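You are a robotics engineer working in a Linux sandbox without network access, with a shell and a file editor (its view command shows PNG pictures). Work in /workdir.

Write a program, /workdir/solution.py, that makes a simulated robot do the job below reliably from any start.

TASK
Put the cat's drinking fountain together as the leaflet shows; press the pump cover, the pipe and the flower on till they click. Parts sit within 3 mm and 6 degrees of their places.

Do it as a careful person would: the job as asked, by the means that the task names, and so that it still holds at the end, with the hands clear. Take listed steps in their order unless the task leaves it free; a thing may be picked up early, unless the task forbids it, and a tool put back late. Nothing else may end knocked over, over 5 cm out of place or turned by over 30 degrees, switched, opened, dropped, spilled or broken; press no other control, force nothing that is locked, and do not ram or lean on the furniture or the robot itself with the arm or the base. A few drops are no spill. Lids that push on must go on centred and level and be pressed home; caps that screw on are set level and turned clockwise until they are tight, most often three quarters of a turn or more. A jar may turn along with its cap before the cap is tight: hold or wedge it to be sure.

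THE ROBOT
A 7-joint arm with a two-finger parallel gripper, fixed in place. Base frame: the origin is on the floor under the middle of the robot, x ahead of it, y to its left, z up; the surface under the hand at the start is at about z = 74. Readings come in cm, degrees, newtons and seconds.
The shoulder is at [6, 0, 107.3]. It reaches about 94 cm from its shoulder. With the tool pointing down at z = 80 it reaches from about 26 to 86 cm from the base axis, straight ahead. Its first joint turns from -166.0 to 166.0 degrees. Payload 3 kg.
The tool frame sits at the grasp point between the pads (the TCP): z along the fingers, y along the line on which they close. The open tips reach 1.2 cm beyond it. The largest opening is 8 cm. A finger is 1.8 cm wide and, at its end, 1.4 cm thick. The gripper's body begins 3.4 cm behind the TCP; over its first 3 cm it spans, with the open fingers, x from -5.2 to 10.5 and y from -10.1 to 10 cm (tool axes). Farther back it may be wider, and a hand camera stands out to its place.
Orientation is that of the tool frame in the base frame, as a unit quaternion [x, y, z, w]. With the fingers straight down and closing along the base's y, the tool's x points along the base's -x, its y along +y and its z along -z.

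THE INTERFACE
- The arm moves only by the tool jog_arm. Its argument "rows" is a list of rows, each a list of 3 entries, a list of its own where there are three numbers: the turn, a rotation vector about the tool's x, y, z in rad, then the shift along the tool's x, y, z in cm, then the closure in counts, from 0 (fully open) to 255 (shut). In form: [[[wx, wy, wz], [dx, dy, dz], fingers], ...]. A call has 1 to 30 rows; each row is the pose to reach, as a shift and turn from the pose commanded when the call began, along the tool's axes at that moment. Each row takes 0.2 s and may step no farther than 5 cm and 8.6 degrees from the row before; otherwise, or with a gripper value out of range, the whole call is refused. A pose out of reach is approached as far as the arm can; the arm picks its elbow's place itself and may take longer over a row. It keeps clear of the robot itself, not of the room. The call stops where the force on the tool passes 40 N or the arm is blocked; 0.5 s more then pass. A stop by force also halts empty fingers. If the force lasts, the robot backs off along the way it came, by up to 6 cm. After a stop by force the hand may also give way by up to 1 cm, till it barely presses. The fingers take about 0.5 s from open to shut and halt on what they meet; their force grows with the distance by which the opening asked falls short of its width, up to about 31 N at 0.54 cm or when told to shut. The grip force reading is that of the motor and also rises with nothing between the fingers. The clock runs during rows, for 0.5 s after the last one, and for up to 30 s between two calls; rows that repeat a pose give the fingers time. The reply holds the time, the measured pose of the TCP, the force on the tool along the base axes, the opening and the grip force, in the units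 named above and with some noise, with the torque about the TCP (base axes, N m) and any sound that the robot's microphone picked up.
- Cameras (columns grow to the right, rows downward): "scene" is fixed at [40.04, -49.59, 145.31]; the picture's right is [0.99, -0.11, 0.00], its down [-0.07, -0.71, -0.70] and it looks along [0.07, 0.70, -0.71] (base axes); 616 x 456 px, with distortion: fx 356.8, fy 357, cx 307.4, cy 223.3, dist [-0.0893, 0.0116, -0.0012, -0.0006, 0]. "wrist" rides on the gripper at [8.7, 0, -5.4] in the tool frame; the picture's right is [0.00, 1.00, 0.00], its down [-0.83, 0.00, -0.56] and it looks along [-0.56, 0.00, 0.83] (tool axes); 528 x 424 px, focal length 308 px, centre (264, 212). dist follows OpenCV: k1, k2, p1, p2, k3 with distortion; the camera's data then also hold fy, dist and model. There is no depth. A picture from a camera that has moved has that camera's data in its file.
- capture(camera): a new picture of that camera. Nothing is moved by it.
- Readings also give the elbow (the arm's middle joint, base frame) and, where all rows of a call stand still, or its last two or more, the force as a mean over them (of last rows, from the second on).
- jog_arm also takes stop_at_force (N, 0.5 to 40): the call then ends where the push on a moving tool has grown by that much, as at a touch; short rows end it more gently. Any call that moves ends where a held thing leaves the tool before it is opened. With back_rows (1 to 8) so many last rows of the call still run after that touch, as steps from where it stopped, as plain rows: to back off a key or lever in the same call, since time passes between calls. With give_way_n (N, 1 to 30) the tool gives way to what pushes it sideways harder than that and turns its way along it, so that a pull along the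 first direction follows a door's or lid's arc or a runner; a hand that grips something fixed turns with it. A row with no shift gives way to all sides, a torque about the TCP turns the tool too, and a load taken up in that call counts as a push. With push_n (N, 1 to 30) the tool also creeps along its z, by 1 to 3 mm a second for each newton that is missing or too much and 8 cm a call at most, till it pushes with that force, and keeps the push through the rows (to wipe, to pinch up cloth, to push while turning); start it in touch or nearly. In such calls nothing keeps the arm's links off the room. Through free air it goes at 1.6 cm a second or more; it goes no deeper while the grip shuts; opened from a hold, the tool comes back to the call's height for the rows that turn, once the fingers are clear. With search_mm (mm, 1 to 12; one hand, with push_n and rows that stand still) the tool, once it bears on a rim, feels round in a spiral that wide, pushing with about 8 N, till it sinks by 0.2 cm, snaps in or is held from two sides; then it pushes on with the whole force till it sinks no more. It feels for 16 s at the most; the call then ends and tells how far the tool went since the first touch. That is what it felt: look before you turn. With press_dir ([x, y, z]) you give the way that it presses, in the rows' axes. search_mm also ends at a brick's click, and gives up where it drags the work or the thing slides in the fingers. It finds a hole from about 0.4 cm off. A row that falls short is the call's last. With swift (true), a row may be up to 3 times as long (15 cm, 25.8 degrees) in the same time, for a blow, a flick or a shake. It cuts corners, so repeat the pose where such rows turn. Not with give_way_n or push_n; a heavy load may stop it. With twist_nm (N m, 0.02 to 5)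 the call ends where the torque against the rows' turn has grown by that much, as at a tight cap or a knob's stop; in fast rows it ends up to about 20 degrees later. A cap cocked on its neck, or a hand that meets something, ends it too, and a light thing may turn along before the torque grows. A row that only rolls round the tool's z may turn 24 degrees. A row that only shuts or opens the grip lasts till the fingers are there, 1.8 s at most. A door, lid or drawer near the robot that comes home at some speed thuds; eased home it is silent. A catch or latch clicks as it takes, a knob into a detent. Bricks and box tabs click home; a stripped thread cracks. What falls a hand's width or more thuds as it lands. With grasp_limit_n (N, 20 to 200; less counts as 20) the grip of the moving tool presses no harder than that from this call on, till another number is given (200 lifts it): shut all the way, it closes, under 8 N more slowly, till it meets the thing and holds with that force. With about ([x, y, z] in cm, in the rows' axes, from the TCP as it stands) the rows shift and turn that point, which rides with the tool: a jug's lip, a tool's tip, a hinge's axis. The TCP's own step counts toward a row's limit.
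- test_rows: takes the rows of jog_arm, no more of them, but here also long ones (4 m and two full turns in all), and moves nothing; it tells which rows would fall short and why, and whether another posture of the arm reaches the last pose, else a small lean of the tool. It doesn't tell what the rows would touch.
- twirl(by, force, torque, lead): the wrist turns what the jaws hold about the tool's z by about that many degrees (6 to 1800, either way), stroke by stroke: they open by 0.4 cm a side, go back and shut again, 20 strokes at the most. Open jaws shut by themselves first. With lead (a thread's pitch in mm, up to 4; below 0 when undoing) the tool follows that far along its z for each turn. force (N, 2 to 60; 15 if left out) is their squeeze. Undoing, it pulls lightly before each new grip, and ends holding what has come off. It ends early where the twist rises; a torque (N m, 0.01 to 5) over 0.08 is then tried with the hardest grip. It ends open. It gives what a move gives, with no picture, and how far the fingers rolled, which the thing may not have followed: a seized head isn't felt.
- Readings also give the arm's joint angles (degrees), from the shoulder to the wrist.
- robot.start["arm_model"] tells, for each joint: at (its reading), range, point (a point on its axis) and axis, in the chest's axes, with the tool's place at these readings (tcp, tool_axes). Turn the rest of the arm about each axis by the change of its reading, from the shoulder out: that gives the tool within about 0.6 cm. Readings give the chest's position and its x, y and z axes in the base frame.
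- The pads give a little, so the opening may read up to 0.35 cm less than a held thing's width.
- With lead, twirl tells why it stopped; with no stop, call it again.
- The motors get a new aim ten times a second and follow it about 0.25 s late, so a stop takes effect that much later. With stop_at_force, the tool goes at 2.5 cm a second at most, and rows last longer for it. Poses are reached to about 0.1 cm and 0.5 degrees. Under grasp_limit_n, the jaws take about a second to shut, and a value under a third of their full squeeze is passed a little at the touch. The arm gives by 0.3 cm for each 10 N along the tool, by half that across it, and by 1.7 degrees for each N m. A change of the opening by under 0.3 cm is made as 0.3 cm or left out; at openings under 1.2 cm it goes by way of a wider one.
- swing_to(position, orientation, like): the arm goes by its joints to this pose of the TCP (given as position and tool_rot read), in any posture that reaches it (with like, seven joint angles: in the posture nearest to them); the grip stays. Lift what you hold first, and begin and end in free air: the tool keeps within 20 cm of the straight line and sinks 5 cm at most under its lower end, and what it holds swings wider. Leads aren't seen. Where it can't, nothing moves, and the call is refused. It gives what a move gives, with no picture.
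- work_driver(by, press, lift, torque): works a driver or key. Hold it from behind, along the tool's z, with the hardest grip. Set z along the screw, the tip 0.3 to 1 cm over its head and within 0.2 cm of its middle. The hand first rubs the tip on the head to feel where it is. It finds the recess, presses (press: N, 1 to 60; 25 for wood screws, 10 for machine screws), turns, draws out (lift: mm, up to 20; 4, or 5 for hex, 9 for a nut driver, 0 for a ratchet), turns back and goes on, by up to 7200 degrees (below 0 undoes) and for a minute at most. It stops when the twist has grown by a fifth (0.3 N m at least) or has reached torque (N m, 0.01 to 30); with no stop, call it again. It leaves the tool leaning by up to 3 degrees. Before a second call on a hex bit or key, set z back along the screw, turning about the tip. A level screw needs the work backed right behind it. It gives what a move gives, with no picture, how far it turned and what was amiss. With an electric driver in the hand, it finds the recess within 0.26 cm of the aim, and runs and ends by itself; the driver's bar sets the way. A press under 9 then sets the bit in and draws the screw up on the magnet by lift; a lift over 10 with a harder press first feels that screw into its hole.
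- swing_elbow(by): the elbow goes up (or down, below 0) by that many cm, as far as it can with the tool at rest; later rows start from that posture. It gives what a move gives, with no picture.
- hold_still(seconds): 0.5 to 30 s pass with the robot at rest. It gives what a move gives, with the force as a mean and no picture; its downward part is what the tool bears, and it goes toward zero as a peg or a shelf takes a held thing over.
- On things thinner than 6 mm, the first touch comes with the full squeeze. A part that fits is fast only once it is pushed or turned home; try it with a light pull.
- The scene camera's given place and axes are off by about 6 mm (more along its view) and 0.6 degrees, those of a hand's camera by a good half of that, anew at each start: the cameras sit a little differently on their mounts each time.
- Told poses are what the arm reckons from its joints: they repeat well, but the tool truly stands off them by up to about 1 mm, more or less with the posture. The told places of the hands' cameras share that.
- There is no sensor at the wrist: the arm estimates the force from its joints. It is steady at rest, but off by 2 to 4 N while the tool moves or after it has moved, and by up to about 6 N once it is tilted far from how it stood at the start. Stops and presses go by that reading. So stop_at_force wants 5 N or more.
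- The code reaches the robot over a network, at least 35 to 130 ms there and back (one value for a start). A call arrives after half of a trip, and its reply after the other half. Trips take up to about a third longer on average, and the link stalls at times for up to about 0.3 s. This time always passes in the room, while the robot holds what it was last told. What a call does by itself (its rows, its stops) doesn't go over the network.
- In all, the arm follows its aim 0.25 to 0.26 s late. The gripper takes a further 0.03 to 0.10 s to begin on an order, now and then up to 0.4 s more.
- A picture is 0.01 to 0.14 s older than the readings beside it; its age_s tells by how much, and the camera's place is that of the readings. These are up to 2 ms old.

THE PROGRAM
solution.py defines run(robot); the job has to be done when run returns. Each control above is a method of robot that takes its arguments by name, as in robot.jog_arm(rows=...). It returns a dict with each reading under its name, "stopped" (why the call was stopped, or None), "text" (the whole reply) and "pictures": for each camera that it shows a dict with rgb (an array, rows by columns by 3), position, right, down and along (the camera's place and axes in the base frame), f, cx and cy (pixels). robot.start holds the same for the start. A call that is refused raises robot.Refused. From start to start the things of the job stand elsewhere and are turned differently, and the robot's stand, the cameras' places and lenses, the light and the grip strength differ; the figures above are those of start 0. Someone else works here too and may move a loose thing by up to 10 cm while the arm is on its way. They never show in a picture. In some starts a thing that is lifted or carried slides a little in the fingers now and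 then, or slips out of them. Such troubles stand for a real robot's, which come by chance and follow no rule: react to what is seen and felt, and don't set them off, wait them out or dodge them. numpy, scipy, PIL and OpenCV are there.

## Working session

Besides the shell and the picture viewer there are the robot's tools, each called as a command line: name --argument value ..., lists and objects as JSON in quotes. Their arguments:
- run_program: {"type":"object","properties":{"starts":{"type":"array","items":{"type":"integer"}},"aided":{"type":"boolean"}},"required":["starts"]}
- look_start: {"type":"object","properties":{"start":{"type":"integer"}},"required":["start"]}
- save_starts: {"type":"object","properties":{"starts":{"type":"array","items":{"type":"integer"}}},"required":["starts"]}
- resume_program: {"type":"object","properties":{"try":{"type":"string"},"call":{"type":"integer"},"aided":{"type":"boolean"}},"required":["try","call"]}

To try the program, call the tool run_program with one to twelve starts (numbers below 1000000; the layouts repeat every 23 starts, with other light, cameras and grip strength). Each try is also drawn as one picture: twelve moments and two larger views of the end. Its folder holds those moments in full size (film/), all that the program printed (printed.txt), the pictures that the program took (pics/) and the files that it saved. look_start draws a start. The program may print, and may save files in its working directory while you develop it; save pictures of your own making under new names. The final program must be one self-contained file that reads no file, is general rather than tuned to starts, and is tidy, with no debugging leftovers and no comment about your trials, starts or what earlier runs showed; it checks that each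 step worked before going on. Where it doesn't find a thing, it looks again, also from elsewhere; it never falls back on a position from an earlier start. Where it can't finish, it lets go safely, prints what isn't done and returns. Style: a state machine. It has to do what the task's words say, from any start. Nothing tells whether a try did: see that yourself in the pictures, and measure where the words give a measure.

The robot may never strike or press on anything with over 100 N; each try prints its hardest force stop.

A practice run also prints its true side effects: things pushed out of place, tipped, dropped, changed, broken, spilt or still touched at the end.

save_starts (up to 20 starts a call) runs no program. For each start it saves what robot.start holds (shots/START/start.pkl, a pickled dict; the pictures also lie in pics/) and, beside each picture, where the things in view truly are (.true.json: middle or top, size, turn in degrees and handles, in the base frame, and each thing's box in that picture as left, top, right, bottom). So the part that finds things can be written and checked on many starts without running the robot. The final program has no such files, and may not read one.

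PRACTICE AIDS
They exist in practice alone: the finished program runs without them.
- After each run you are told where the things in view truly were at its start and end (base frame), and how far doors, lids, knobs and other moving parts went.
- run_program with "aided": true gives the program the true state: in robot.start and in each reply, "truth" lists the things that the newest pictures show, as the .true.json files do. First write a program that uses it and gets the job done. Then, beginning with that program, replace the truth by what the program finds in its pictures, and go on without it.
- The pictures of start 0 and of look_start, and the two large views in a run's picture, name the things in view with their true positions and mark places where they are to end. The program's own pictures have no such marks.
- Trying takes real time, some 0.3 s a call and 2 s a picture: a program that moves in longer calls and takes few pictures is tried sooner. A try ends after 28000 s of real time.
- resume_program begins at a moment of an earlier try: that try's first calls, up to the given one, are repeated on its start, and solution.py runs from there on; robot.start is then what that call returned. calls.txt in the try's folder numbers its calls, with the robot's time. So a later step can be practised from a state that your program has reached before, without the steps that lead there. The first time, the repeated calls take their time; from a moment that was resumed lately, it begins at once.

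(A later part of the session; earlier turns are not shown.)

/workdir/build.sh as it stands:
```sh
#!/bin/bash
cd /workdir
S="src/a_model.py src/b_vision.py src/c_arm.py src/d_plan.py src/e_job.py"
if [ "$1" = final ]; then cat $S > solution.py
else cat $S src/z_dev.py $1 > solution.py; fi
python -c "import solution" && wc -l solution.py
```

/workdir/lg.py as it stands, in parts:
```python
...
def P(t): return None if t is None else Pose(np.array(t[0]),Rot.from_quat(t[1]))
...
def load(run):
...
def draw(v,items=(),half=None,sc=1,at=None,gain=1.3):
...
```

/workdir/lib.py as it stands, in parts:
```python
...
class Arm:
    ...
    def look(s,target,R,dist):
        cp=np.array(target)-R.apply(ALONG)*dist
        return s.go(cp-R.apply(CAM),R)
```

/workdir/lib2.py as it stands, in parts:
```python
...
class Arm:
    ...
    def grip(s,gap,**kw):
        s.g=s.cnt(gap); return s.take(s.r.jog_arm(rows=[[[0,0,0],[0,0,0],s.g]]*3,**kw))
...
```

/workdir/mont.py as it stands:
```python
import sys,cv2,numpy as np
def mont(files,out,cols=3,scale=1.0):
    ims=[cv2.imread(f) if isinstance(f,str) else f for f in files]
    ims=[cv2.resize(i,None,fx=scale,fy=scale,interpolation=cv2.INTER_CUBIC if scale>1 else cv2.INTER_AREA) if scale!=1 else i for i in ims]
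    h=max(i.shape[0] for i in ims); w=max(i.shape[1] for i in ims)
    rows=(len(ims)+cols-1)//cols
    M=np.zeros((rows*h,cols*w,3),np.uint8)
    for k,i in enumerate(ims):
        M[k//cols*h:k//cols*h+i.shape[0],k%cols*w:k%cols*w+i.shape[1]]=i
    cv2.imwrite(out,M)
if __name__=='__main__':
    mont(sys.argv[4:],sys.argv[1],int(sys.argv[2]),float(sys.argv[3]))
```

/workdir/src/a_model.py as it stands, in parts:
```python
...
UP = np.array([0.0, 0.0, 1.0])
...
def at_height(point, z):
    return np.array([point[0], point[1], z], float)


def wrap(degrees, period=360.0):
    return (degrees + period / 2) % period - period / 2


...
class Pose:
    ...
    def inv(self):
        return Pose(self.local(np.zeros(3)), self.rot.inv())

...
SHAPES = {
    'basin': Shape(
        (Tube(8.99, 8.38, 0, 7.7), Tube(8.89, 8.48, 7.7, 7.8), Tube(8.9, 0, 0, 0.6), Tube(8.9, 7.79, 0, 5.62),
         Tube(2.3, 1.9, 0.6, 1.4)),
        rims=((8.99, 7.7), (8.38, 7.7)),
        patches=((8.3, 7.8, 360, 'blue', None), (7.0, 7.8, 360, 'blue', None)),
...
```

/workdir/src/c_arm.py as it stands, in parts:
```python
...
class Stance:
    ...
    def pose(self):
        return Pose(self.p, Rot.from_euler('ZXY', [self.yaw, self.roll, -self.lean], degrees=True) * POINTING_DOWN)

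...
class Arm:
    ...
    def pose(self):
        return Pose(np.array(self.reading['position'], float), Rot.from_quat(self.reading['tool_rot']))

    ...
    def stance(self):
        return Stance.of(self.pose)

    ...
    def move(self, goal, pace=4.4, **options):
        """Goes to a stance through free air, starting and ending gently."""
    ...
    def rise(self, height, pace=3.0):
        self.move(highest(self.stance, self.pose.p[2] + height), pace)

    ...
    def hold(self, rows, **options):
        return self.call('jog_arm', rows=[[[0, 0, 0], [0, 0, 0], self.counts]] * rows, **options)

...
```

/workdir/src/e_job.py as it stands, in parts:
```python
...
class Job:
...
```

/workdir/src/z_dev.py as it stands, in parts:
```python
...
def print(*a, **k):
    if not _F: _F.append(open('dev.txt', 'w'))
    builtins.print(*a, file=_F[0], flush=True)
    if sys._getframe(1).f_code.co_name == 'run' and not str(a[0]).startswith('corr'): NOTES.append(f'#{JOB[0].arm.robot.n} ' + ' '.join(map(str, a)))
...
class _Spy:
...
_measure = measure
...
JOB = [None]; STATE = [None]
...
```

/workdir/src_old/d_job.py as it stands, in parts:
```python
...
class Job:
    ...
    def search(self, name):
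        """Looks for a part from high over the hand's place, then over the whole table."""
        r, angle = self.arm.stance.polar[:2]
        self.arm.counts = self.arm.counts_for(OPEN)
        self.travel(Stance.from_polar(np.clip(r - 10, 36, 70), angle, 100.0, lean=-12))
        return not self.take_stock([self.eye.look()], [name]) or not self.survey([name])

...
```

run_program --starts '[8,1,2,3,6,9,10,11]' --aided true

```text
start 8: the program ran to its end; ended at 830 s after 505 calls; force stops 0; side effects: none; picture: runs/024_start8/film.png
truly, at the start (base frame, cm): fountain basin middle [57.1, 14.1, 77.9], turned -84.0 degrees; fountain pump middle [68.8, 59.6, 75.6], turned 60.0 degrees; pump impeller middle [66.6, 48.5, 75.6], turned -128.0 degrees; foam ring middle [50.7, 61.3, 75.1], turned -53.0 degrees; filter tray middle [52.5, -7.5, 75.0], turned 12.0 degrees; carbon filter middle [67.0, -10.9, 74.7], turned -82.0 degrees; carbon filter middle [77.9, -8.9, 74.7], turned 58.0 degrees; drinking dish middle [52.9, 35.5, 75.4], turned -77.0 degrees; pump cover middle [76.3, -25.9, 75.5], turned 91.0 degrees; riser pipe middle [58.7, 52.9, 77.7], turned -76.0 degrees; flower spout middle [55.7, -22.3, 75.2], turned -82.0 degrees; leaflet middle [78.5, 23.2, 87.3], turned -79.0 degrees
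truly, at the end (base frame, cm): fountain basin middle [57.1, 14.1, 77.9], turned -84.0 degrees; filter tray middle [57.2, 14.1, 80.6], turned 37.0 degrees; carbon filter middle [60.9, 17.0, 80.7], turned -36.0 degrees; carbon filter middle [53.5, 11.4, 80.7], turned 48.0 degrees; drinking dish middle [51.9, 35.9, 75.4], turned -97.0 degrees; riser pipe middle [57.1, 14.1, 82.4], turned -108.0 degrees; flower spout middle [55.7, -22.3, 75.2], turned -82.0 degrees; drying stand middle [55.3, 52.0, 75.1], turned -166.0 degrees; leaflet middle [78.5, 23.2, 87.3], turned -79.0 degrees
#281 dish: the basin has been moved | #310 dish: the basin has been moved | #339 dish: the basin has been moved | #365 dish: the basin has been moved | #390 dish: the basin has been moved | #415 dish: the basin has been moved | #443 dish: the basin has been moved | #468 dish: the basin has been moved | #496 dish: the basin has been moved | #505 Not done: dish, flower

start 1: the program ran to its end; ended at 546 s after 342 calls; force stops 0; side effects: none; picture: runs/024_start1/film.png
truly, at the start (base frame, cm): fountain basin middle [52.1, 29.8, 77.9], turned -58.0 degrees; fountain pump middle [48.2, 76.8, 75.6], turned 114.0 degrees; pump impeller middle [53.9, 64.3, 75.6], turned 107.0 degrees; foam ring middle [21.8, 45.1, 75.1], turned 39.0 degrees; filter tray middle [62.5, 10.4, 75.0], turned 119.0 degrees; carbon filter middle [72.1, -4.7, 74.7], turned -158.0 degrees; carbon filter middle [77.9, 13.2, 74.7], turned 44.0 degrees; drinking dish middle [42.5, 48.8, 75.4], turned -56.0 degrees; pump cover middle [72.2, 24.7, 75.5], turned -1.0 degrees; riser pipe middle [31.6, 64.3, 77.7], turned -71.0 degrees; flower spout middle [50.7, -0.3, 75.2], turned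 -46.0 degrees; drying stand middle [28.3, 63.2, 75.1], turned -161.0 degrees
truly, at the end (base frame, cm): fountain basin middle [52.1, 29.8, 77.9], turned -58.0 degrees; drinking dish middle [52.1, 29.8, 82.6], turned -76.0 degrees; flower spout middle [52.1, 29.8, 85.5], turned -13.0 degrees; leaflet middle [85.3, 40.3, 87.3], turned -63.0 degrees
#342 The fountain is assembled.

start 2: the program ran to its end; ended at 547 s after 337 calls; force stops 0; side effects: none; picture: runs/024_start2/film.png
truly, at the start (base frame, cm): fountain basin middle [56.5, 20.3, 77.9], turned -58.0 degrees; fountain pump middle [59.0, 58.9, 75.6], turned -42.0 degrees; pump impeller middle [71.6, 35.3, 75.6], turned -23.0 degrees; foam ring middle [31.2, 55.1, 75.1], turned -145.0 degrees; filter tray middle [71.9, 4.9, 75.0], turned -167.0 degrees; carbon filter middle [56.8, -19.5, 74.7], turned 122.0 degrees; carbon filter middle [70.8, -16.6, 74.7], turned 107.0 degrees; drinking dish middle [43.7, 37.7, 75.4], turned -49.0 degrees; pump cover middle [88.5, 12.5, 75.5], turned -67.0 degrees; riser pipe middle [49.7, 62.9, 77.7], turned -53.0 degrees; flower spout middle [81.0, -17.8, 75.2], turned 172.0 degrees
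truly, at the end (base frame, cm): fountain basin middle [56.5, 20.3, 77.9], turned -58.0 degrees; drinking dish middle [56.6, 20.4, 82.6], turned -68.0 degrees; flower spout middle [56.5, 20.4, 85.5], turned -140.0 degrees; leaflet middle [84.2, 40.6, 87.3], turned -61.0 degrees
#304 flower: the part left the fingers | #337 The fountain is assembled.

start 3: the program ran to its end; ended at 402 s after 241 calls; force stops 0; side effects: none; picture: runs/024_start3/film.png
truly, at the start (base frame, cm): fountain basin middle [54.6, -25.1, 77.9], turned -102.0 degrees; fountain pump middle [45.5, 15.6, 75.6], turned 117.0 degrees; pump impeller middle [81.8, -0.5, 75.6], turned -18.0 degrees; foam ring middle [81.1, 8.2, 75.1], turned -37.0 degrees; filter tray middle [49.4, -44.4, 75.0], turned -8.0 degrees; carbon filter middle [34.3, -48.7, 74.7], turned 110.0 degrees; carbon filter middle [73.4, -53.0, 74.7], turned -140.0 degrees; drinking dish middle [45.0, 0.6, 75.4], turned -91.0 degrees; pump cover middle [31.4, -31.2, 75.5], turned 89.0 degrees; riser pipe middle [71.5, 5.9, 77.7], turned -95.0 degrees; flower spout middle [55.8, -60.7, 75.2], turned -134.0 degrees
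truly, at the end (base frame, cm): fountain basin middle [60.7, -27.2, 77.9], turned -101.0 degrees; filter tray middle [60.7, -27.3, 80.6], turned 31.0 degrees; carbon filter middle [64.7, -24.9, 80.7], turned -159.0 degrees; carbon filter middle [73.4, -53.0, 74.7], turned -140.0 degrees; drinking dish middle [45.0, 0.6, 75.4], turned -91.0 degrees; riser pipe middle [60.7, -27.2, 82.4], turned -122.0 degrees; flower spout middle [55.8, -60.7, 75.2], turned -134.0 degrees; leaflet middle [82.0, -26.7, 87.3], turned -109.0 degrees
#232 filter 2: the hand cannot get at the part | #233 filter 2: the hand cannot get at the part | #234 filter 2: the hand cannot get at the part | #235 filter 2: the hand cannot get at the part | #236 filter 2: the hand cannot get at the part | #237 filter 2: the hand cannot get at the part | #238 filter 2: the hand cannot get at the part | #239 filter 2: the hand cannot get at the part | #240 filter 2: the hand cannot get at the part | #241 Not done: filter 2, dish, flower

start 6: the program ran to its end; ended at 692 s after 422 calls; force stops 0; side effects: none; picture: runs/024_start6/film.png
truly, at the start (base frame, cm): fountain basin middle [55.5, 26.5, 77.9], turned 36.0 degrees; fountain pump middle [58.2, 52.7, 75.6], turned -94.0 degrees; pump impeller middle [39.3, 33.0, 75.6], turned 78.0 degrees; foam ring middle [32.8, 57.8, 75.1], turned 20.0 degrees; filter tray middle [63.7, 5.0, 75.0], turned 175.0 degrees; carbon filter middle [66.0, -15.8, 74.7], turned -31.0 degrees; carbon filter middle [80.3, -9.2, 74.7], turned 35.0 degrees; drinking dish middle [45.9, 45.4, 75.4], turned -58.0 degrees; pump cover middle [62.3, 43.9, 75.5], turned 2.0 degrees; riser pipe middle [52.9, 67.2, 77.7], turned -78.0 degrees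; flower spout middle [78.1, 24.7, 75.2], turned -81.0 degrees
truly, at the end (base frame, cm): fountain basin middle [55.5, 26.5, 77.9], turned 36.0 degrees; drinking dish middle [55.6, 26.5, 82.6], turned -87.0 degrees; flower spout middle [55.6, 26.5, 85.5], turned -74.0 degrees; leaflet middle [84.0, 46.4, 87.3], turned -58.0 degrees
#132 ring: the part does not go in | #188 pipe: the part left the fingers | #341 dish: the basin has been moved | #387 flower: the part left the fingers | #422 The fountain is assembled.

start 9: the program ran to its end; ended at 503 s after 323 calls; force stops 0; side effects: none; picture: runs/024_start9/film.png
truly, at the start (base frame, cm): fountain basin middle [57.3, 6.0, 77.9], turned -74.0 degrees; fountain pump middle [70.0, 46.7, 75.6], turned -76.0 degrees; pump impeller middle [35.4, 17.8, 75.6], turned 7.0 degrees; foam ring middle [69.1, 27.9, 75.1], turned 97.0 degrees; filter tray middle [52.7, -15.6, 75.0], turned 18.0 degrees; carbon filter middle [70.5, -33.8, 74.7], turned -89.0 degrees; carbon filter middle [79.4, -30.9, 74.7], turned -92.0 degrees; drinking dish middle [50.9, 28.0, 75.4], turned -80.0 degrees; pump cover middle [70.8, -9.0, 75.5], turned -40.0 degrees; riser pipe middle [61.7, 45.0, 77.7], turned -103.0 degrees; flower spout middle [59.2, -30.3, 75.2], turned 62.0 degrees
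truly, at the end (base frame, cm): fountain basin middle [57.3, 6.0, 77.9], turned -74.0 degrees; drinking dish middle [57.3, 6.1, 82.6], turned -105.0 degrees; flower spout middle [57.3, 6.0, 85.5], turned 98.0 degrees; leaflet middle [89.8, 13.8, 87.3], turned -78.0 degrees
#112 ring: the part is no longer between the fingers | #323 The fountain is assembled.

start 10: the program ran to its end; ended at 803 s after 404 calls; force stops 0; side effects: none; picture: runs/024_start10/film.png
truly, at the start (base frame, cm): fountain basin middle [51.5, 22.2, 77.9], turned -141.0 degrees; fountain pump middle [27.4, 48.3, 75.6], turned 16.0 degrees; pump impeller middle [62.7, 64.3, 75.6], turned -13.0 degrees; foam ring middle [50.8, 54.0, 75.1], turned 53.0 degrees; filter tray middle [60.2, -0.4, 75.0], turned -58.0 degrees; carbon filter middle [92.6, -6.4, 74.7], turned -74.0 degrees; carbon filter middle [74.1, -9.8, 74.7], turned 78.0 degrees; drinking dish middle [39.9, 39.8, 75.4], turned -148.0 degrees; pump cover middle [66.8, 26.2, 75.5], turned -162.0 degrees; riser pipe middle [51.4, 66.6, 77.7], turned -66.0 degrees; flower spout middle [76.9, 6.4, 75.2], turned 70.0 degrees
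truly, at the end (base frame, cm): fountain basin middle [51.5, 22.2, 77.9], turned -141.0 degrees; foam ring middle [51.5, 22.1, 76.5], turned 26.0 degrees; filter tray middle [60.2, -0.4, 75.0], turned -58.0 degrees; carbon filter middle [92.6, -6.4, 74.7], turned -74.0 degrees; carbon filter middle [74.1, -9.8, 74.7], turned 78.0 degrees; drinking dish middle [39.9, 39.8, 75.4], turned -148.0 degrees; pump cover middle [51.5, 22.1, 79.0], turned 66.0 degrees; riser pipe middle [51.4, 66.6, 77.7], turned -66.0 degrees; flower spout middle [76.9, 6.4, 75.2], turned 70.0 degrees
#138 ring: the part is not to be seen in the fingers | #243 ring: the part is nowhere to be seen | #309 ring: the part is nowhere to be seen | #403 ring: the part is nowhere to be seen | #404 Not done: ring, pipe, tray, filter 1, filter 2, dish, flower

start 11: the program ran to its end; ended at 913 s after 555 calls; force stops 0; side effects: none; picture: runs/024_start11/film.png
truly, at the start (base frame, cm): fountain basin middle [57.0, -19.0, 77.9], turned -100.0 degrees; fountain pump middle [81.1, 9.9, 75.6], turned -136.0 degrees; pump impeller middle [37.7, -9.4, 75.6], turned 166.0 degrees; foam ring middle [45.1, 7.8, 75.1], turned 56.0 degrees; filter tray middle [48.3, -42.8, 75.0], turned -18.0 degrees; carbon filter middle [50.9, -67.9, 74.7], turned -1.0 degrees; carbon filter middle [51.4, -59.3, 74.7], turned -122.0 degrees; drinking dish middle [64.2, 1.9, 75.4], turned -104.0 degrees; pump cover middle [70.2, -26.3, 75.5], turned 16.0 degrees; riser pipe middle [71.5, 18.6, 77.7], turned -77.0 degrees; flower spout middle [65.8, -42.8, 75.2], turned -72.0 degrees
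truly, at the end (base frame, cm): fountain basin middle [57.0, -19.1, 77.9], turned -100.0 degrees; filter tray middle [57.2, -19.1, 80.6], turned 6.0 degrees; carbon filter middle [52.6, -19.6, 80.8], turned 62.0 degrees; carbon filter middle [61.8, -18.6, 80.8], turned -63.0 degrees; drinking dish middle [64.0, 1.9, 75.4], turned -102.0 degrees; riser pipe middle [57.1, -19.1, 82.4], turned -111.0 degrees; flower spout middle [65.8, -42.8, 75.2], turned -72.0 degrees; drying stand middle [68.1, 17.8, 75.1], turned -167.0 degrees; leaflet middle [84.9, -28.7, 87.3], turned -98.0 degrees
#329 dish: the basin has been moved | #356 dish: the basin has been moved | #384 dish: the basin has been moved | #409 dish: the basin has been moved | #437 dish: the basin has been moved | #462 dish: the basin has been moved | #490 dish: the basin has been moved | #518 dish: the basin has been moved | #546 dish: the basin has been moved | #555 Not done: dish, flower
```

```bash
cd /workdir; cat > seg.sh <<'E'
#!/bin/bash
# seg.sh run from to
python - "$@" <<'P'
import sys,re
run,a,b=sys.argv[1],int(sys.argv[2]),int(sys.argv[3]); n=0
for l in open(f'/workdir/runs/{run}/dev.txt'):
    m=re.search(r'#(\d+)|^\s+\[(\d+)\]',l)
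    if m: n=int(m.group(1) or m.group(2))
    l=l.replace("the force on the tool changed by as much as was asked","FORCE").replace("'stop_at_force'","saf"); l=re.sub(r"; the commanded.*| cpu\d+","",l); l=re.sub(r' +',' ',l)
    if a<=n<=b: print(l.rstrip()[:170])
P
E
chmod +x seg.sh; ./seg.sh 024_start8 280 282; ./seg.sh 024_start11 328 330;./seg.sh 024_start6 340 341; ./seg.sh 024_start6 116 140; ./seg.sh 024_start9 105 117; ./seg.sh 024_start10 122 146
cat > t9.py <<'E'
from lg import *
ims=[]
for run,n in (('024_start8',281),('024_start11',329),('024_start6',341),('024_start9',112),('024_start10',138),('024_start10',135)):
    L,V=load(run); n=max(k for k in V if k<=n)
    ims.append(draw(V[n],[(e[2],P(e[5])) for e in L if e[0]=='fit' and e[3]==n][-1:],sc=0.85))
mont(ims,'/tmp/m.png',3)
E
python t9.py
```

```text
 [281] fit_from dish sup 0.88 d [-0.01 0.01 -0.01] tilt 0.3 tool [0.06 0.02 2.89] err [ 0.04 0.02 -0.01] ttilt 0
 [281] basin_shift basin sup 0.00 d [0. 0. 0.] tilt 0.0 tool [ 3.04 0.01 16.37] err [-0. 0.09 0. ] ttilt 0
dish: the basin has been moved
on_recover dish #281 t463
on_set_down dish #282 t465
 [329] fit_from dish sup 0.81 d [0.01 0.01 0. ] tilt 0.2 tool [0.05 0.01 2.82] err [ 0.04 0.12 -0.04] ttilt 0
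 [329] basin_shift basin sup 0.00 d [0. 0. 0.] tilt 0.0 tool [ 3.05 -0.06 16.28] err [0.13 0.14 0. ] ttilt 0
dish: the basin has been moved
on_recover dish #329 t551
on_set_down dish #330 t553
 [341] fit_from dish sup 1.00 d [-0.04 0.01 -0.04] tilt 0.2 tool [0.04 0.02 2.93] err [ 0.03 -0.02 -0.03] ttilt 0
 [341] basin_shift basin sup 0.31 d [-0.12 0.02 0. ] tilt 0.0 tool [ 3.06 0.19 16.4 ] err [-0.07 -0.01 -0. ] ttilt 0
dish: the basin has been moved
on_recover dish #341 t567
 [116] on_grasp ring sup 0.86 d [ 0.02 -0.02 0.02] tilt 0.0 tool [-0.04 -0.07 2.65] err [-0.03 0. 0.02] ttilt 0
 #118 t191 {} [32.76, 57.82, 76.67] F[-0.1, 1.2, 0.6] gap 5.29 1.3 ['stopped in row 3: the held thing left the tool
 [121] fit_from ring sup 0.63 d [ 0.16 0.35 -0.31] tilt 1.8 tool [-0.42 -0. 2.96] err [ 0.17 0.4 -0.24] ttilt 0
on_carry ring #121 t194
 [126] fit_from ring sup 0.56 d [-0.08 -0.09 0.07] tilt 1.3 tool [-0.3 -0.04 2.87] err [ 0.27 0.09 -0.17] ttilt 1
 [126] basin_shift basin sup 0.96 d [-0. 0.04 -0. ] tilt 0.0 tool [-0.03 0.03 12.4 ] err [ 0.04 -0.01 -0. ] ttilt 0
on_insert ring #126 t206
 #128 t210 {saf: 8.0} [55.57, 26.33, 83.83] F[-0.4, -0.5, 0.7] gap 5.29 1.0 []
 [129] fit_from ring sup 0.64 d [ 0.11 0.05 -0.09] tilt 1.8 tool [-0.41 -0.01 2.93] err [ 0.39 0.22 -0.3 ] ttilt 0
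 #131 t215 {saf: 6.0} [55.48, 26.42, 81.04] F[1.2, 0.0, -0.7] gap 5.36 3.9 ["stopped in row 16: FORCE
 #132 t217 {saf: 9.0} [55.55, 26.41, 80.01] F[0.9, -0.1, 0.3] gap 5.44 4.9 ["stopped in row 8: FORCE
ring: the part does not go in
on_recover ring #132 t217
 #133 t219 {} [55.52, 26.32, 87.15] F[0.4, -1.2, 1.3] gap 5.29 0.3 ['stopped in row 6: the held thing left the tool
on_set_down ring #134 t221
 [139] fit_from ring sup 0.61 d [0.06 0.03 0.03] tilt 3.2 tool [-0.45 -0.04 2.89] err [ 0.14 0.34 -0.29] ttilt 2
 [106] on_find ring sup 0.79 d [-0.05 0.16 0. ] tilt 0.0 tool [-0.11 0.13 12.7 ] err [ 0. -0.08 0. ] ttilt 0
on_grasp ring #106 t170 grasp [68.96 23.79 76.65 -0.14 0. 0. ] n0
 #108 t174 {saf: 8.0} [69.12, 27.74, 76.72] F[0.8, -0.3, 0.7] gap 7.16 0.0 []
 [112] on_grasp ring sup 0.07 d [-0.14 -0.01 0.02] tilt 0.0 tool [0.11 0. 2.62] err [-4.83 -8.69 0.02] ttilt 0
ring: the part is no longer between the fingers
on_recover ring #112 t178
on_approach ring #113 t180
on_search ring #113 t180
 [115] recognise ring sup 0.75 d [-0.04 -0.04 0. ] tilt 0.0 tool [-16.17 6.12 19.45] err [ 0.18 -0.11 0. ] ttilt 0
 [117] recognise ring sup 0.75 d [-0.03 0.03 0. ] tilt 0.0 tool [-2.2 -0.05 11.67] err [ 0.15 -0.08 0. ] ttilt 0
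on_approach ring #117 t185
 [123] on_find ring sup 0.82 d [ 0.02 -0. 0. ] tilt 0.0 tool [-0.02 -0.07 12.67] err [ 0.09 -0.03 0. ] ttilt 0
on_grasp ring #123 t212 grasp [66.61 55.02 76.65 0.02 0. 0. ] n0
 #125 t216 {saf: 8.0} [44.13, 54.54, 76.67] F[0.4, 0.0, 0.4] gap 7.19 0.0 []
 [129] on_grasp ring sup 0.84 d [-0.03 -0.02 0.01] tilt 0.0 tool [ 0.05 -0.01 2.62] err [ 0.06 -0.05 0.01] ttilt 0
 [133] fit_from ring sup 0.83 d [ 0.04 0.09 -0.11] tilt 0.3 tool [-0.05 0.01 2.72] err [ 0.06 -0.05 -0.09] ttilt 0
on_carry ring #133 t225
 #137 t235 {} [51.59, 22.06, 86.41] F[0.6, 1.3, 0.6] gap 5.29 0.1 ['heard: thud']
 [138] fit_from ring sup 0.20 d [ 0.29 0.06 -0.08] tilt 0.8 tool [-0.35 -0.07 2.78] err [0.44 0.04 8.22] ttilt 0
 [138] fit_from ring sup 0.18 d [0.76 0.43 0.35] tilt 0.3 tool [-0.94 0.05 2.36] err [0.93 0.41 8.64] ttilt 0
 [138] fit_from ring sup 0.18 d [0.96 0.41 0.65] tilt 9.3 tool [-1.48 -0.06 2.02] err [1.3 0.48 8.97] ttilt 0
 [138] fit_from ring sup 0.21 d [0.77 0.41 0.5 ] tilt 7.7 tool [-0.56 0.03 2.18] err [0.73 0.29 8.81] ttilt 0
 [138] fit_from ring sup 0.17 d [0.66 0.37 0.39] tilt 17.7 tool [-1.65 0.04 2.16] err [1.28 0.56 8.79] ttilt 0
 [138] fit_from ring sup 0.34 d [0.53 0.27 0.5 ] tilt 19.2 tool [0.18 0.01 2.09] err [0.27 0.05 8.85] ttilt 0
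ring: the part is not to be seen in the fingers
on_recover ring #138 t235
on_set_down ring #139 t238
 [144] fit_from ring sup 0.15 d [0.02 0.21 0.28] tilt 2.2 tool [-0.24 0.12 2.42] err [-3.42 32.09 1.8 ] ttilt 0
 [144] fit_from ring sup 0.18 d [0.51 0.74 1.23] tilt 1.1 tool [-0.97 0.05 1.47] err [-2.97 32.6 2.75] ttilt 0
 [144] fit_from ring sup 0.19 d [0.59 0.81 1.25] tilt 6.6 tool [-1.44 0.02 1.42] err [-2.68 32.86 2.81] ttilt 0
 [144] fit_from ring sup 0.16 d [0.6 0.64 1.19] tilt 8.3 tool [-0.56 -0.08 1.5 ] err [-2.99 32.33 2.72] ttilt 0
 [144] fit_from ring sup 0.13 d [-0.7 -0.98 0.95] tilt 17.7 tool [ 0.3 -0.03 1.6 ] err [-3.86 31.29 2.57] ttilt 0
 [144] fit_from ring sup 0.23 d [0.59 1.25 0.9 ] tilt 19.0 tool [-0.58 0.3 1.7 ] err [-3.12 32.69 2.47] ttilt 0
 #146 t255 {saf: 6.0} [48.01, 53.97, 76.54] F[0.8, 1.1, 0.6] gap 5.29 0.0 []
```

View /tmp/m.png

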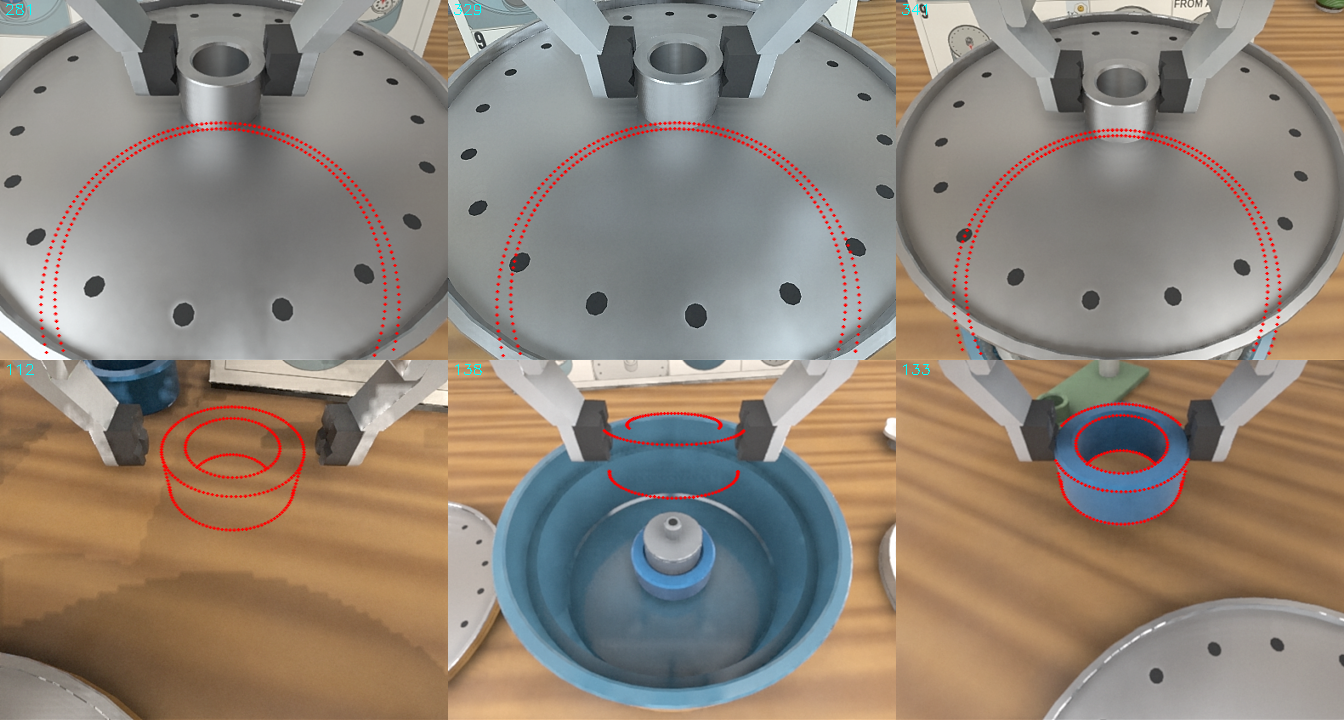

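```bash
cd /workdir && cat > x1.py <<'E'
def run(robot):
    JOB[0] = job = Job(_Spy(robot)); arm=job.arm; ims=[]
    s=arm.stance
    for yaw in (0,8,16,24):
        arm.grip(7.0); arm.move(replace(s,yaw=s.yaw+yaw)); out=[]
        for g in (5.9,5.55,5.2,4.85,4.5):
            arm.grip(g); f=[arm.hold(1)['finger_force'] for _ in range(3)]
            out.append(f'{g}:{arm.gap} {np.mean(f):.1f}')
            if yaw in (0,16) and g<5.8: ims.append(job.eye.look().rgb[::-1,::-1,::-1][20:260,114:414])
        builtins.print(yaw,*out,sep=' | ')
    cv2.imwrite('ring.png',np.vstack([np.hstack(ims[:4]),np.hstack(ims[4:])]))
E
./build.sh x1.py
```

```text
1935 solution.py
```

resume_program --try "024_start10" --call 129

```text
start 10: the program ran to its end; ended at 318 s after 107 calls; force stops 0; side effects: fo foam is still touched; picture: runs/025_start10/film.png
truly, at the start (base frame, cm): fountain basin middle [51.5, 22.2, 77.9], turned -141.0 degrees; fountain pump middle [27.4, 48.3, 75.6], turned 16.0 degrees; pump impeller middle [62.7, 64.3, 75.6], turned -13.0 degrees; foam ring middle [50.8, 54.0, 75.1], turned 53.0 degrees; filter tray middle [60.2, -0.4, 75.0], turned -58.0 degrees; carbon filter middle [92.6, -6.4, 74.7], turned -74.0 degrees; carbon filter middle [74.1, -9.8, 74.7], turned 78.0 degrees; drinking dish middle [39.9, 39.8, 75.4], turned -148.0 degrees; pump cover middle [66.8, 26.2, 75.5], turned -162.0 degrees; riser pipe middle [51.4, 66.6, 77.7], turned -66.0 degrees; flower spout middle [76.9, 6.4, 75.2], turned 70.0 degrees
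truly, at the end (base frame, cm): fountain basin middle [51.5, 22.2, 77.9], turned -141.0 degrees; foam ring middle [44.1, 54.7, 75.1], turned 55.0 degrees; carbon filter middle [92.6, -6.4, 74.7], turned -74.0 degrees; drinking dish middle [39.9, 39.8, 75.4], turned -148.0 degrees; riser pipe middle [51.4, 66.6, 77.7], turned -66.0 degrees; drying stand middle [48.2, 65.2, 75.1], turned -156.0 degrees; leaflet middle [85.5, 40.6, 87.3], turned -56.0 degrees
0 | 5.9:5.88 0.1 | 5.55:5.59 0.1 | 5.2:5.2 1.0 | 4.85:4.83 1.6 | 4.5:4.51 2.0
8 | 5.9:5.88 0.1 | 5.55:5.58 0.1 | 5.2:5.2 0.6 | 4.85:4.83 0.9 | 4.5:4.45 1.7
16 | 5.9:5.87 0.0 | 5.55:5.58 0.8 | 5.2:5.19 0.8 | 4.85:4.81 1.1 | 4.5:4.45 1.8
24 | 5.9:5.85 0.0 | 5.55:5.54 0.0 | 5.2:5.03 0.7 | 4.85:4.9 1.0 | 4.5:4.44 1.8
```

View /workdir/runs/025_start10/ring.png

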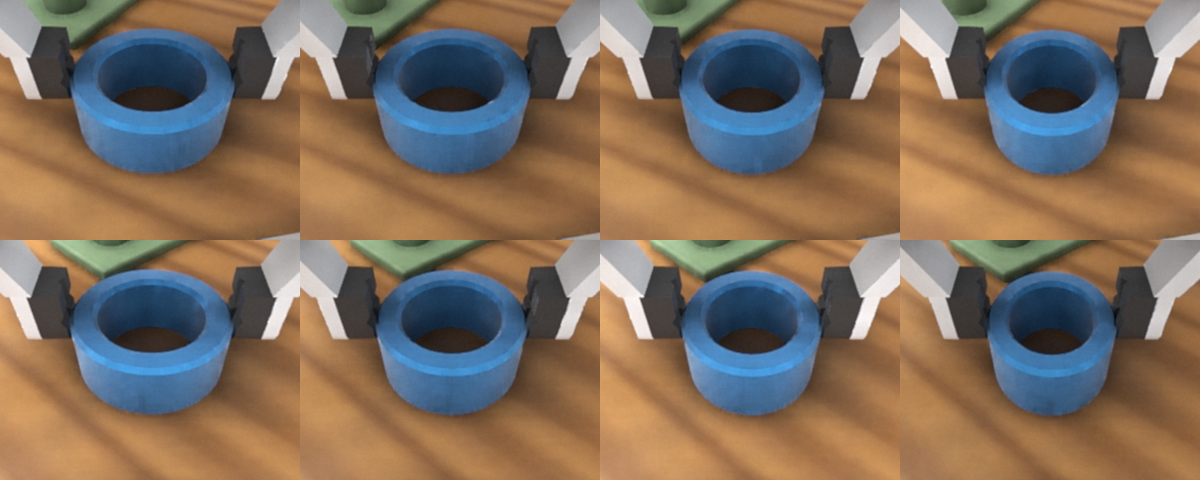

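```bash
cd /workdir && for r in 023_start0 023_start4 023_start8 024_start2 024_start6; do echo == $r; grep -B1 -A7 "left the fingers" runs/$r/dev.txt | grep -v "^on_\|^--" | sed 's/; the comm.*//; s/  */ /g; s/tool \[[^]]*\]//' | cut -c1-140; done; ./seg.sh 024_start6 192 235 | grep -v "^ #"
```

```text
== 023_start0
 #288 t480 {} [71.82, -7.75, 80.85] F[0.5, 1.2, 3.1] gap 0.0 23.2 ['stopped in row 14: the held thing left the tool
filter 2: the part left the fingers
 [291] recognise filter sup 0.76 d [-0.01 0.02 0. ] tilt 0.0  err [ 0. -0.01 0.05] ttilt 0
 [293] recognise filter sup 0.90 d [0. 0.05 0. ] tilt 0.0  err [0.01 0.04 0.05] ttilt 0
 [295] on_find filter sup 0.91 d [-0. -0.02 0. ] tilt 0.0  err [0. 0.02 0.05] ttilt 0
== 023_start4
 #317 t496 {} [81.46, 2.52, 78.97] F[-1.3, -0.3, 0.2] gap 0.0 20.8 ['stopped in row 4: the held thing left the tool
flower: the part left the fingers
 [320] recognise flower sup 0.87 d [-0.16 -0.02 -0. ] tilt 0.0  err [-0.1 -0.2 -0. ] ttilt 0
 [322] recognise flower sup 0.84 d [ 0.01 0.02 -0. ] tilt 0.0  err [-0.09 -0.18 -0. ] ttilt 0
 [324] on_find flower sup 0.85 d [-0.01 0.04 -0. ] tilt 0.0  err [-0.1 -0.14 -0. ] ttilt 0
== 023_start8
 #58 t107 {} [53.29, 43.25, 92.06] F[-0.1, -1.1, 2.5] gap 0.0 31.2 ['heard: thud', 'stopped in row 13: the held thing left the tool
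pump: the part left the fingers
 [61] recognise pump sup 0.75 d [-2.7 -2.58 1.78] tilt 90.0  err [ 0.62 0.48 -0.92] ttilt 92
 [61] recognise pump sup 0.21 d [2.93 2.2 1.78] tilt 90.0  err [-8.88 40.9 -0.92] ttilt 92
 [61] recognise pump sup 0.00 d [-1.21 1.31 0. ] tilt 0.0  err [-10.28 42.03 -1.12] ttilt 92
 [63] recognise pump sup 0.76 d [0. 1.02 1.78] tilt 90.0  err [ 0.04 0.03 -0.02] ttilt 92
== 024_start2
 #304 t495 {} [81.03, -17.83, 78.69] F[-0.4, 0.5, 2.2] gap 0.0 32.2 ['stopped in row 3: the held thing left the tool
flower: the part left the fingers
 [307] recognise flower sup 0.88 d [-0.19 0.02 -0. ] tilt 0.0  err [-0.12 -0.1 -0. ] ttilt 0
 [307] recognise flower sup 0.36 d [ 2.25 -1.92 0.89] tilt 48.0  err [ -1.8 -29.86 0.49] ttilt 0
 [307] recognise flower sup 0.36 d [-0.79 -0.09 0.89] tilt 48.0  err [ -1.8 -29.86 0.49] ttilt 0
 [307] recognise flower sup 0.26 d [0.65 0.68 0.89] tilt 48.0  err [ 6.16 -24.9 0.49] ttilt 0
== 024_start6
 #188 t315 {} [57.95, 55.98, 84.25] F[0.7, -0.4, -0.4] gap 0.0 25.0 ['stopped in row 9: the held thing left the tool
pipe: the part left the fingers
 [191] recognise pipe sup 0.84 d [-2.78 -0.99 0.8 ] tilt 90.0  err [-0.03 0.01 0.1 ] ttilt 90
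 [193] recognise pipe sup 0.82 d [-2.86 -1.16 0.8 ] tilt 90.0  err [-0.04 -0. 0.1 ] ttilt 90
 [195] on_find pipe sup 0.85 d [ 0.03 0.02 -0. ] tilt 90.0  err [-0. 0.02 0.1 ] ttilt 90
 #387 t642 {} [74.56, 25.35, 79.29] F[1.1, -0.4, 0.6] gap 0.0 26.6 ['stopped in row 3: the held thing left the tool
flower: the part left the fingers
 [390] recognise flower sup 0.89 d [-0.22 -0.03 0. ] tilt 0.0  err [-0.01 -0.04 0. ] ttilt 0
 [392] recognise flower sup 0.88 d [ 0.04 -0. -0. ] tilt 0.0  err [ 0.03 -0.04 -0. ] ttilt 0
 [394] on_find flower sup 0.85 d [-0.01 -0.01 -0. ] tilt 0.0  err [ 0.02 -0.05 -0. ] ttilt 0
 [193] recognise pipe sup 0.82 d [-2.86 -1.16 0.8 ] tilt 90.0 tool [ 0.53 1.46 11.38] err [-0.04 -0. 0.1 ] ttilt 90
on_approach pipe #193 t320
 [195] on_find pipe sup 0.85 d [ 0.03 0.02 -0. ] tilt 90.0 tool [-2.66 0.01 11.8 ] err [-0. 0.02 0.1 ] ttilt 90
on_grasp pipe #195 t324 grasp [ 72.4 51.93 75.59 -30.1 14. 0. ] n1
 [201] on_grasp pipe sup 0.89 d [-0.03 -0. -0.01] tilt 90.0 tool [-4.87 0.06 2.07] err [-0.03 0.02 0.09] ttilt 90
 [204] fit_from pipe sup 0.91 d [ 0.16 0.02 -0.07] tilt 89.8 tool [-5.01 -0.04 2.18] err [-0.01 -0.01 0.03] ttilt 90
on_set_down pipe #204 t335
 [213] fit_from pipe sup 0.91 d [ 0.15 -0.11 -0.21] tilt 1.9 tool [-5.17 0.02 2.39] err [0. 0. 0.04] ttilt 2
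on_approach pipe #217 t364
 [219] on_find pipe sup 0.94 d [0.18 0.02 0. ] tilt 0.0 tool [-0.19 -0.22 15.45] err [ 0.01 0.03 -0.02] ttilt 0
on_grasp pipe #219 t369 grasp [68.11 61.1 79.4 0.12 0. 0. ] n0
 [225] on_grasp pipe sup 0.86 d [ 0.04 0.04 -0.02] tilt 0.0 tool [-0.08 -0.05 5.4 ] err [ 0.05 0.07 -0.04] ttilt 0
 [228] fit_from pipe sup 0.88 d [-0.02 -0. 0.02] tilt 0.5 tool [-0.07 0.02 5.38] err [ 0.06 -0.05 -0.04] ttilt 0
on_carry pipe #228 t380
 [233] fit_from pipe sup 0.92 d [-0.03 -0. 0.03] tilt 0.5 tool [-0.03 0.01 5.34] err [-0.09 -0.03 -0.02] ttilt 0
 [233] basin_shift basin sup 0.94 d [ 0.01 0.05 -0. ] tilt 0.0 tool [-0.08 0.11 15.14] err [ 0.06 -0.02 -0. ] ttilt 0
on_insert pipe #233 t394
```

```bash
cd /workdir && for r in 023_start0 023_start4 023_start7 024_start1 024_start2 024_start6 024_start9; do echo == $r; grep "on_grasp flower sup\|fit_from flower\|flower: " runs/$r/dev.txt | sed 's/; the comm.*//; s/  */ /g; s/ d \[[^]]*\]//' | cut -c1-140; done; ./seg.sh 024_start2 326 337;  ./seg.sh 024_start9 314 323
```

```text
== 023_start0
 [351] on_grasp flower sup 0.86 tilt 0.0 tool [0.02 0.03 3.22] err [ 0.02 -0.06 -0.02] ttilt 0
 [354] fit_from flower sup 0.91 tilt 0.3 tool [-0.13 -0. 3.32] err [ 0.18 -0.14 -0.13] ttilt 0
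 [360] fit_from flower sup 0.86 tilt 0.5 tool [-0.16 -0. 3.35] err [ 0.21 0.07 -0.18] ttilt 1
 [363] fit_from flower sup 0.85 tilt 0.6 tool [-0.16 -0.01 3.35] err [ 0.2 0.01 -0.19] ttilt 1
== 023_start4
 [297] on_grasp flower sup 0.79 tilt 0.0 tool [0.2 0.02 2.03] err [-0.04 -0.1 -0.05] ttilt 0
 [300] fit_from flower sup 0.79 tilt 0.4 tool [ 0.22 -0.01 2.02] err [ 0.02 -0.09 -0.09] ttilt 0
 [303] fit_from flower sup 0.80 tilt 0.8 tool [ 0.19 -0.01 2.05] err [ 0.01 -0.1 -0.05] ttilt 0
 [315] on_grasp flower sup 0.86 tilt 0.0 tool [-0.05 0. 3.2 ] err [-0.06 -0.13 -0.04] ttilt 0
flower: the part left the fingers
 [330] on_grasp flower sup 0.77 tilt 0.0 tool [-0.07 0.02 3.13] err [-0.05 -0.12 -0.01] ttilt 0
 [333] fit_from flower sup 0.82 tilt 0.5 tool [-0.2 0.01 3.29] err [ 0.03 -0.05 -0.16] ttilt 0
 [337] fit_from flower sup 0.78 tilt 0.2 tool [-0.24 0.01 3.34] err [ 0.14 -0.01 -0.11] ttilt 0
 [340] fit_from flower sup 0.79 tilt 0.9 tool [-0.22 0.01 3.32] err [ 0.15 -0.01 -0.13] ttilt 0
== 023_start7
 [286] on_grasp flower sup 0.82 tilt 0.0 tool [-0.08 -0.03 3.19] err [ 0.15 -0.06 -0.03] ttilt 0
 [289] fit_from flower sup 0.81 tilt 0.6 tool [-0.14 0.04 3.18] err [ 0.07 -0.06 -0.05] ttilt 0
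 [295] fit_from flower sup 0.78 tilt 1.1 tool [-0.13 0.05 3.18] err [ 0.09 0.01 -0.06] ttilt 1
 [298] fit_from flower sup 0.82 tilt 0.5 tool [-0.16 0.05 3.2 ] err [ 0.11 0.02 -0.02] ttilt 0
== 024_start1
 [317] on_grasp flower sup 0.80 tilt 0.0 tool [0.02 0.05 3.13] err [ 0.05 0.02 -0.01] ttilt 0
 [320] fit_from flower sup 0.75 tilt 1.4 tool [ 0.28 -0.04 2.97] err [-0.19 -0.06 0.18] ttilt 0
 [326] fit_from flower sup 0.75 tilt 1.9 tool [0.34 0.07 2.95] err [-0.26 -0.17 0.22] ttilt 0
 [329] fit_from flower sup 0.70 tilt 0.1 tool [0.28 0.02 2.93] err [-0.24 -0.1 0.19] ttilt 0
== 024_start2
 [302] on_grasp flower sup 0.85 tilt 0.0 tool [-0.1 -0.05 3.25] err [ 0.04 -0.04 -0.06] ttilt 0
flower: the part left the fingers
 [314] on_grasp flower sup 0.76 tilt 0.0 tool [ 0.03 -0.02 3.14] err [-0.1 -0.05 0.01] ttilt 0
 [317] fit_from flower sup 0.78 tilt 2.0 tool [ 0.23 -0.06 3.03] err [-0.27 -0.04 0.16] ttilt 0
 [321] fit_from flower sup 0.73 tilt 0.9 tool [-0.05 0.02 3.23] err [ 0.03 -0.04 -0.06] ttilt 0
 [324] fit_from flower sup 0.72 tilt 0.9 tool [0.14 0.03 3.05] err [-0.15 -0.06 0.12] ttilt 0
== 024_start6
 [383] on_grasp flower sup 0.82 tilt 0.0 tool [-0.06 0. 3.14] err [ 0.15 0.05 -0.04] ttilt 0
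 [386] fit_from flower sup 0.74 tilt 0.1 tool [0.1 0.02 3.01] err [-0.1 0. 0.08] ttilt 0
flower: the part left the fingers
 [399] on_grasp flower sup 0.80 tilt 0.0 tool [-0.09 -0.01 3.16] err [ 0.11 -0. -0.05] ttilt 0
 [402] fit_from flower sup 0.76 tilt 0.2 tool [-0.19 0.01 3.21] err [ 0.19 0.06 -0.1 ] ttilt 0
 [406] fit_from flower sup 0.71 tilt 0.8 tool [-0.14 0.01 3.19] err [ 0.12 0.05 -0.15] ttilt 0
 [409] fit_from flower sup 0.74 tilt 0.1 tool [-0.14 0.01 3.17] err [ 0.15 0.01 -0.08] ttilt 0
== 024_start9
 [299] on_grasp flower sup 0.82 tilt 0.0 tool [-0.07 0. 3.14] err [ 0.09 -0.08 -0.03] ttilt 0
 [302] fit_from flower sup 0.83 tilt 0.3 tool [-0.15 -0.05 3.2 ] err [ 0.07 -0.14 -0.1 ] ttilt 0
 [308] fit_from flower sup 0.82 tilt 0.5 tool [-0.11 -0.03 3.19] err [ 0.15 -0.09 -0.08] ttilt 0
 [311] fit_from flower sup 0.77 tilt 0.4 tool [-0.14 -0.05 3.2 ] err [ 0.16 -0.05 -0.1 ] ttilt 0
 #328 t535 {saf: 6.0} [56.54, 20.35, 87.62] F[-1.6, -0.7, 0.9] gap 2.03 40.4 ["stopped in row 11: FORCE
 #329 t538 {'push_n': 20} [56.74, 20.41, 87.5] F[-2.9, -1.5, 18.2] gap 2.03 41.3 ['heard: snap']
on_check flower #334 t544
 [336] basin_shift dish sup 1.00 d [ 0.03 -0.04 0. ] tilt 0.1 tool [3.36 0.04 9.33] err [-0.04 -0.07 -0.01] ttilt 0
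 [336] on_check flower sup 0.86 d [ 0.02 -0. -0. ] tilt 0.0 tool [3.4 0.05 6.22] err [ 0.04 -0.09 -0. ] ttilt 0
on_next flower #336 t545
on_finish flower #336 t545
The fountain is assembled.
corr [-0.02 -0.02 -0.85] [ 0.02 -0.6 -0.01] white [-0.04 0.02] [ 0.28 -0.37]
 #315 t492 {saf: 6.0} [57.33, 5.93, 87.53] F[-0.5, 0.4, 0.3] gap 2.09 42.5 ["stopped in row 11: FORCE
 #316 t495 {'push_n': 20} [57.51, 5.96, 87.39] F[-2.4, -0.4, 19.8] gap 2.09 42.9 ['heard: snap']
on_check flower #320 t500
 [322] basin_shift dish sup 1.00 d [-0.01 -0.04 -0.03] tilt 0.0 tool [ 3.45 -0.09 9.26] err [ 0.06 -0.06 -0.02] ttilt 0
 [322] on_check flower sup 0.83 d [ 0.01 0.03 -0. ] tilt 0.0 tool [ 3.48 -0.17 6.14] err [ 0.05 -0.06 -0. ] ttilt 0
on_next flower #322 t501
on_finish flower #322 t501
The fountain is assembled.
corr [ 0.4 0.02 -0.79] [ 0.17 -0.27 0.27] white [ 0.02 -0.04] [ 0.3 -0.4]
```

```bash
cd /workdir && cat > x1.py <<'E'
def run(robot):
    JOB[0] = job = Job(_Spy(robot)); arm=job.arm; ims=[]
    s=arm.stance.at_height(76.0); sh=SHAPES['flower']
    def fit():
        v=job.eye.look(); f=_measure([v],sh,Pose(v.tool.p-2.0*UP),(1,0.5,5),1.0); ims.append(v.rgb[::-1,::-1,::-1][20:260,114:414])
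        return f'{f.support:.2f} yaw {wrap(f.pose.yaw-arm.stance.yaw,60):.0f} {(v.tool.inv()*f.pose).p} t{f.pose.tilt:.1f}'
    for yaw in (0,15,30,60):
        arm.grip(7.0); arm.move(replace(s,yaw=s.yaw+yaw)); a=fit(); arm.grip(0); g=arm.gap; arm.rise(2); arm.hold(15); b=fit(); arm.move(replace(s,yaw=s.yaw+yaw))
        builtins.print(yaw,a,g,arm.gap,b,sep=' | ')
    arm.grip(7)
    cv2.imwrite('ring.png',np.vstack([np.hstack(ims[::2]),np.hstack(ims[1::2])]))
E
./build.sh x1.py
```

```text
1935 solution.py
```

resume_program --try "024_start9" --call 299

```text
start 9: the program ran to its end; ended at 513 s after 33 calls; force stops 0; side effects: none; picture: runs/026_start9/film.png
truly, at the start (base frame, cm): fountain basin middle [57.3, 6.0, 77.9], turned -74.0 degrees; fountain pump middle [70.0, 46.7, 75.6], turned -76.0 degrees; pump impeller middle [35.4, 17.8, 75.6], turned 7.0 degrees; foam ring middle [69.1, 27.9, 75.1], turned 97.0 degrees; filter tray middle [52.7, -15.6, 75.0], turned 18.0 degrees; carbon filter middle [70.5, -33.8, 74.7], turned -89.0 degrees; carbon filter middle [79.4, -30.9, 74.7], turned -92.0 degrees; drinking dish middle [50.9, 28.0, 75.4], turned -80.0 degrees; pump cover middle [70.8, -9.0, 75.5], turned -40.0 degrees; riser pipe middle [61.7, 45.0, 77.7], turned -103.0 degrees; flower spout middle [59.2, -30.3, 75.2], turned 62.0 degrees
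truly, at the end (base frame, cm): fountain basin middle [57.3, 6.0, 77.9], turned -74.0 degrees; drinking dish middle [57.3, 6.1, 82.6], turned -105.0 degrees; riser pipe middle [57.3, 6.0, 82.4], turned -130.0 degrees; flower spout middle [59.2, -30.3, 75.2], turned 63.0 degrees
0 | 0.38 yaw 17 [ 0.55 -0.08  2.03] t2.2 | 4.64 | 4.64 | 0.40 yaw 14 [ 0.63 -0.27  2.02] t3.8
15 | 0.28 yaw 17 [ 0.73 -0.24  2.  ] t1.0 | 4.54 | 4.54 | 0.37 yaw 3 [ 0.47 -0.05  2.07] t3.9
30 | 0.32 yaw 3 [ 0.76 -0.2   1.97] t1.7 | 4.64 | 4.64 | 0.42 yaw -15 [ 0.6  -0.56  2.02] t3.4
60 | 0.34 yaw 6 [ 0.87 -0.15  1.94] t3.1 | 4.64 | 4.64 | 0.36 yaw 5 [ 0.53 -0.48  2.09] t4.1
```

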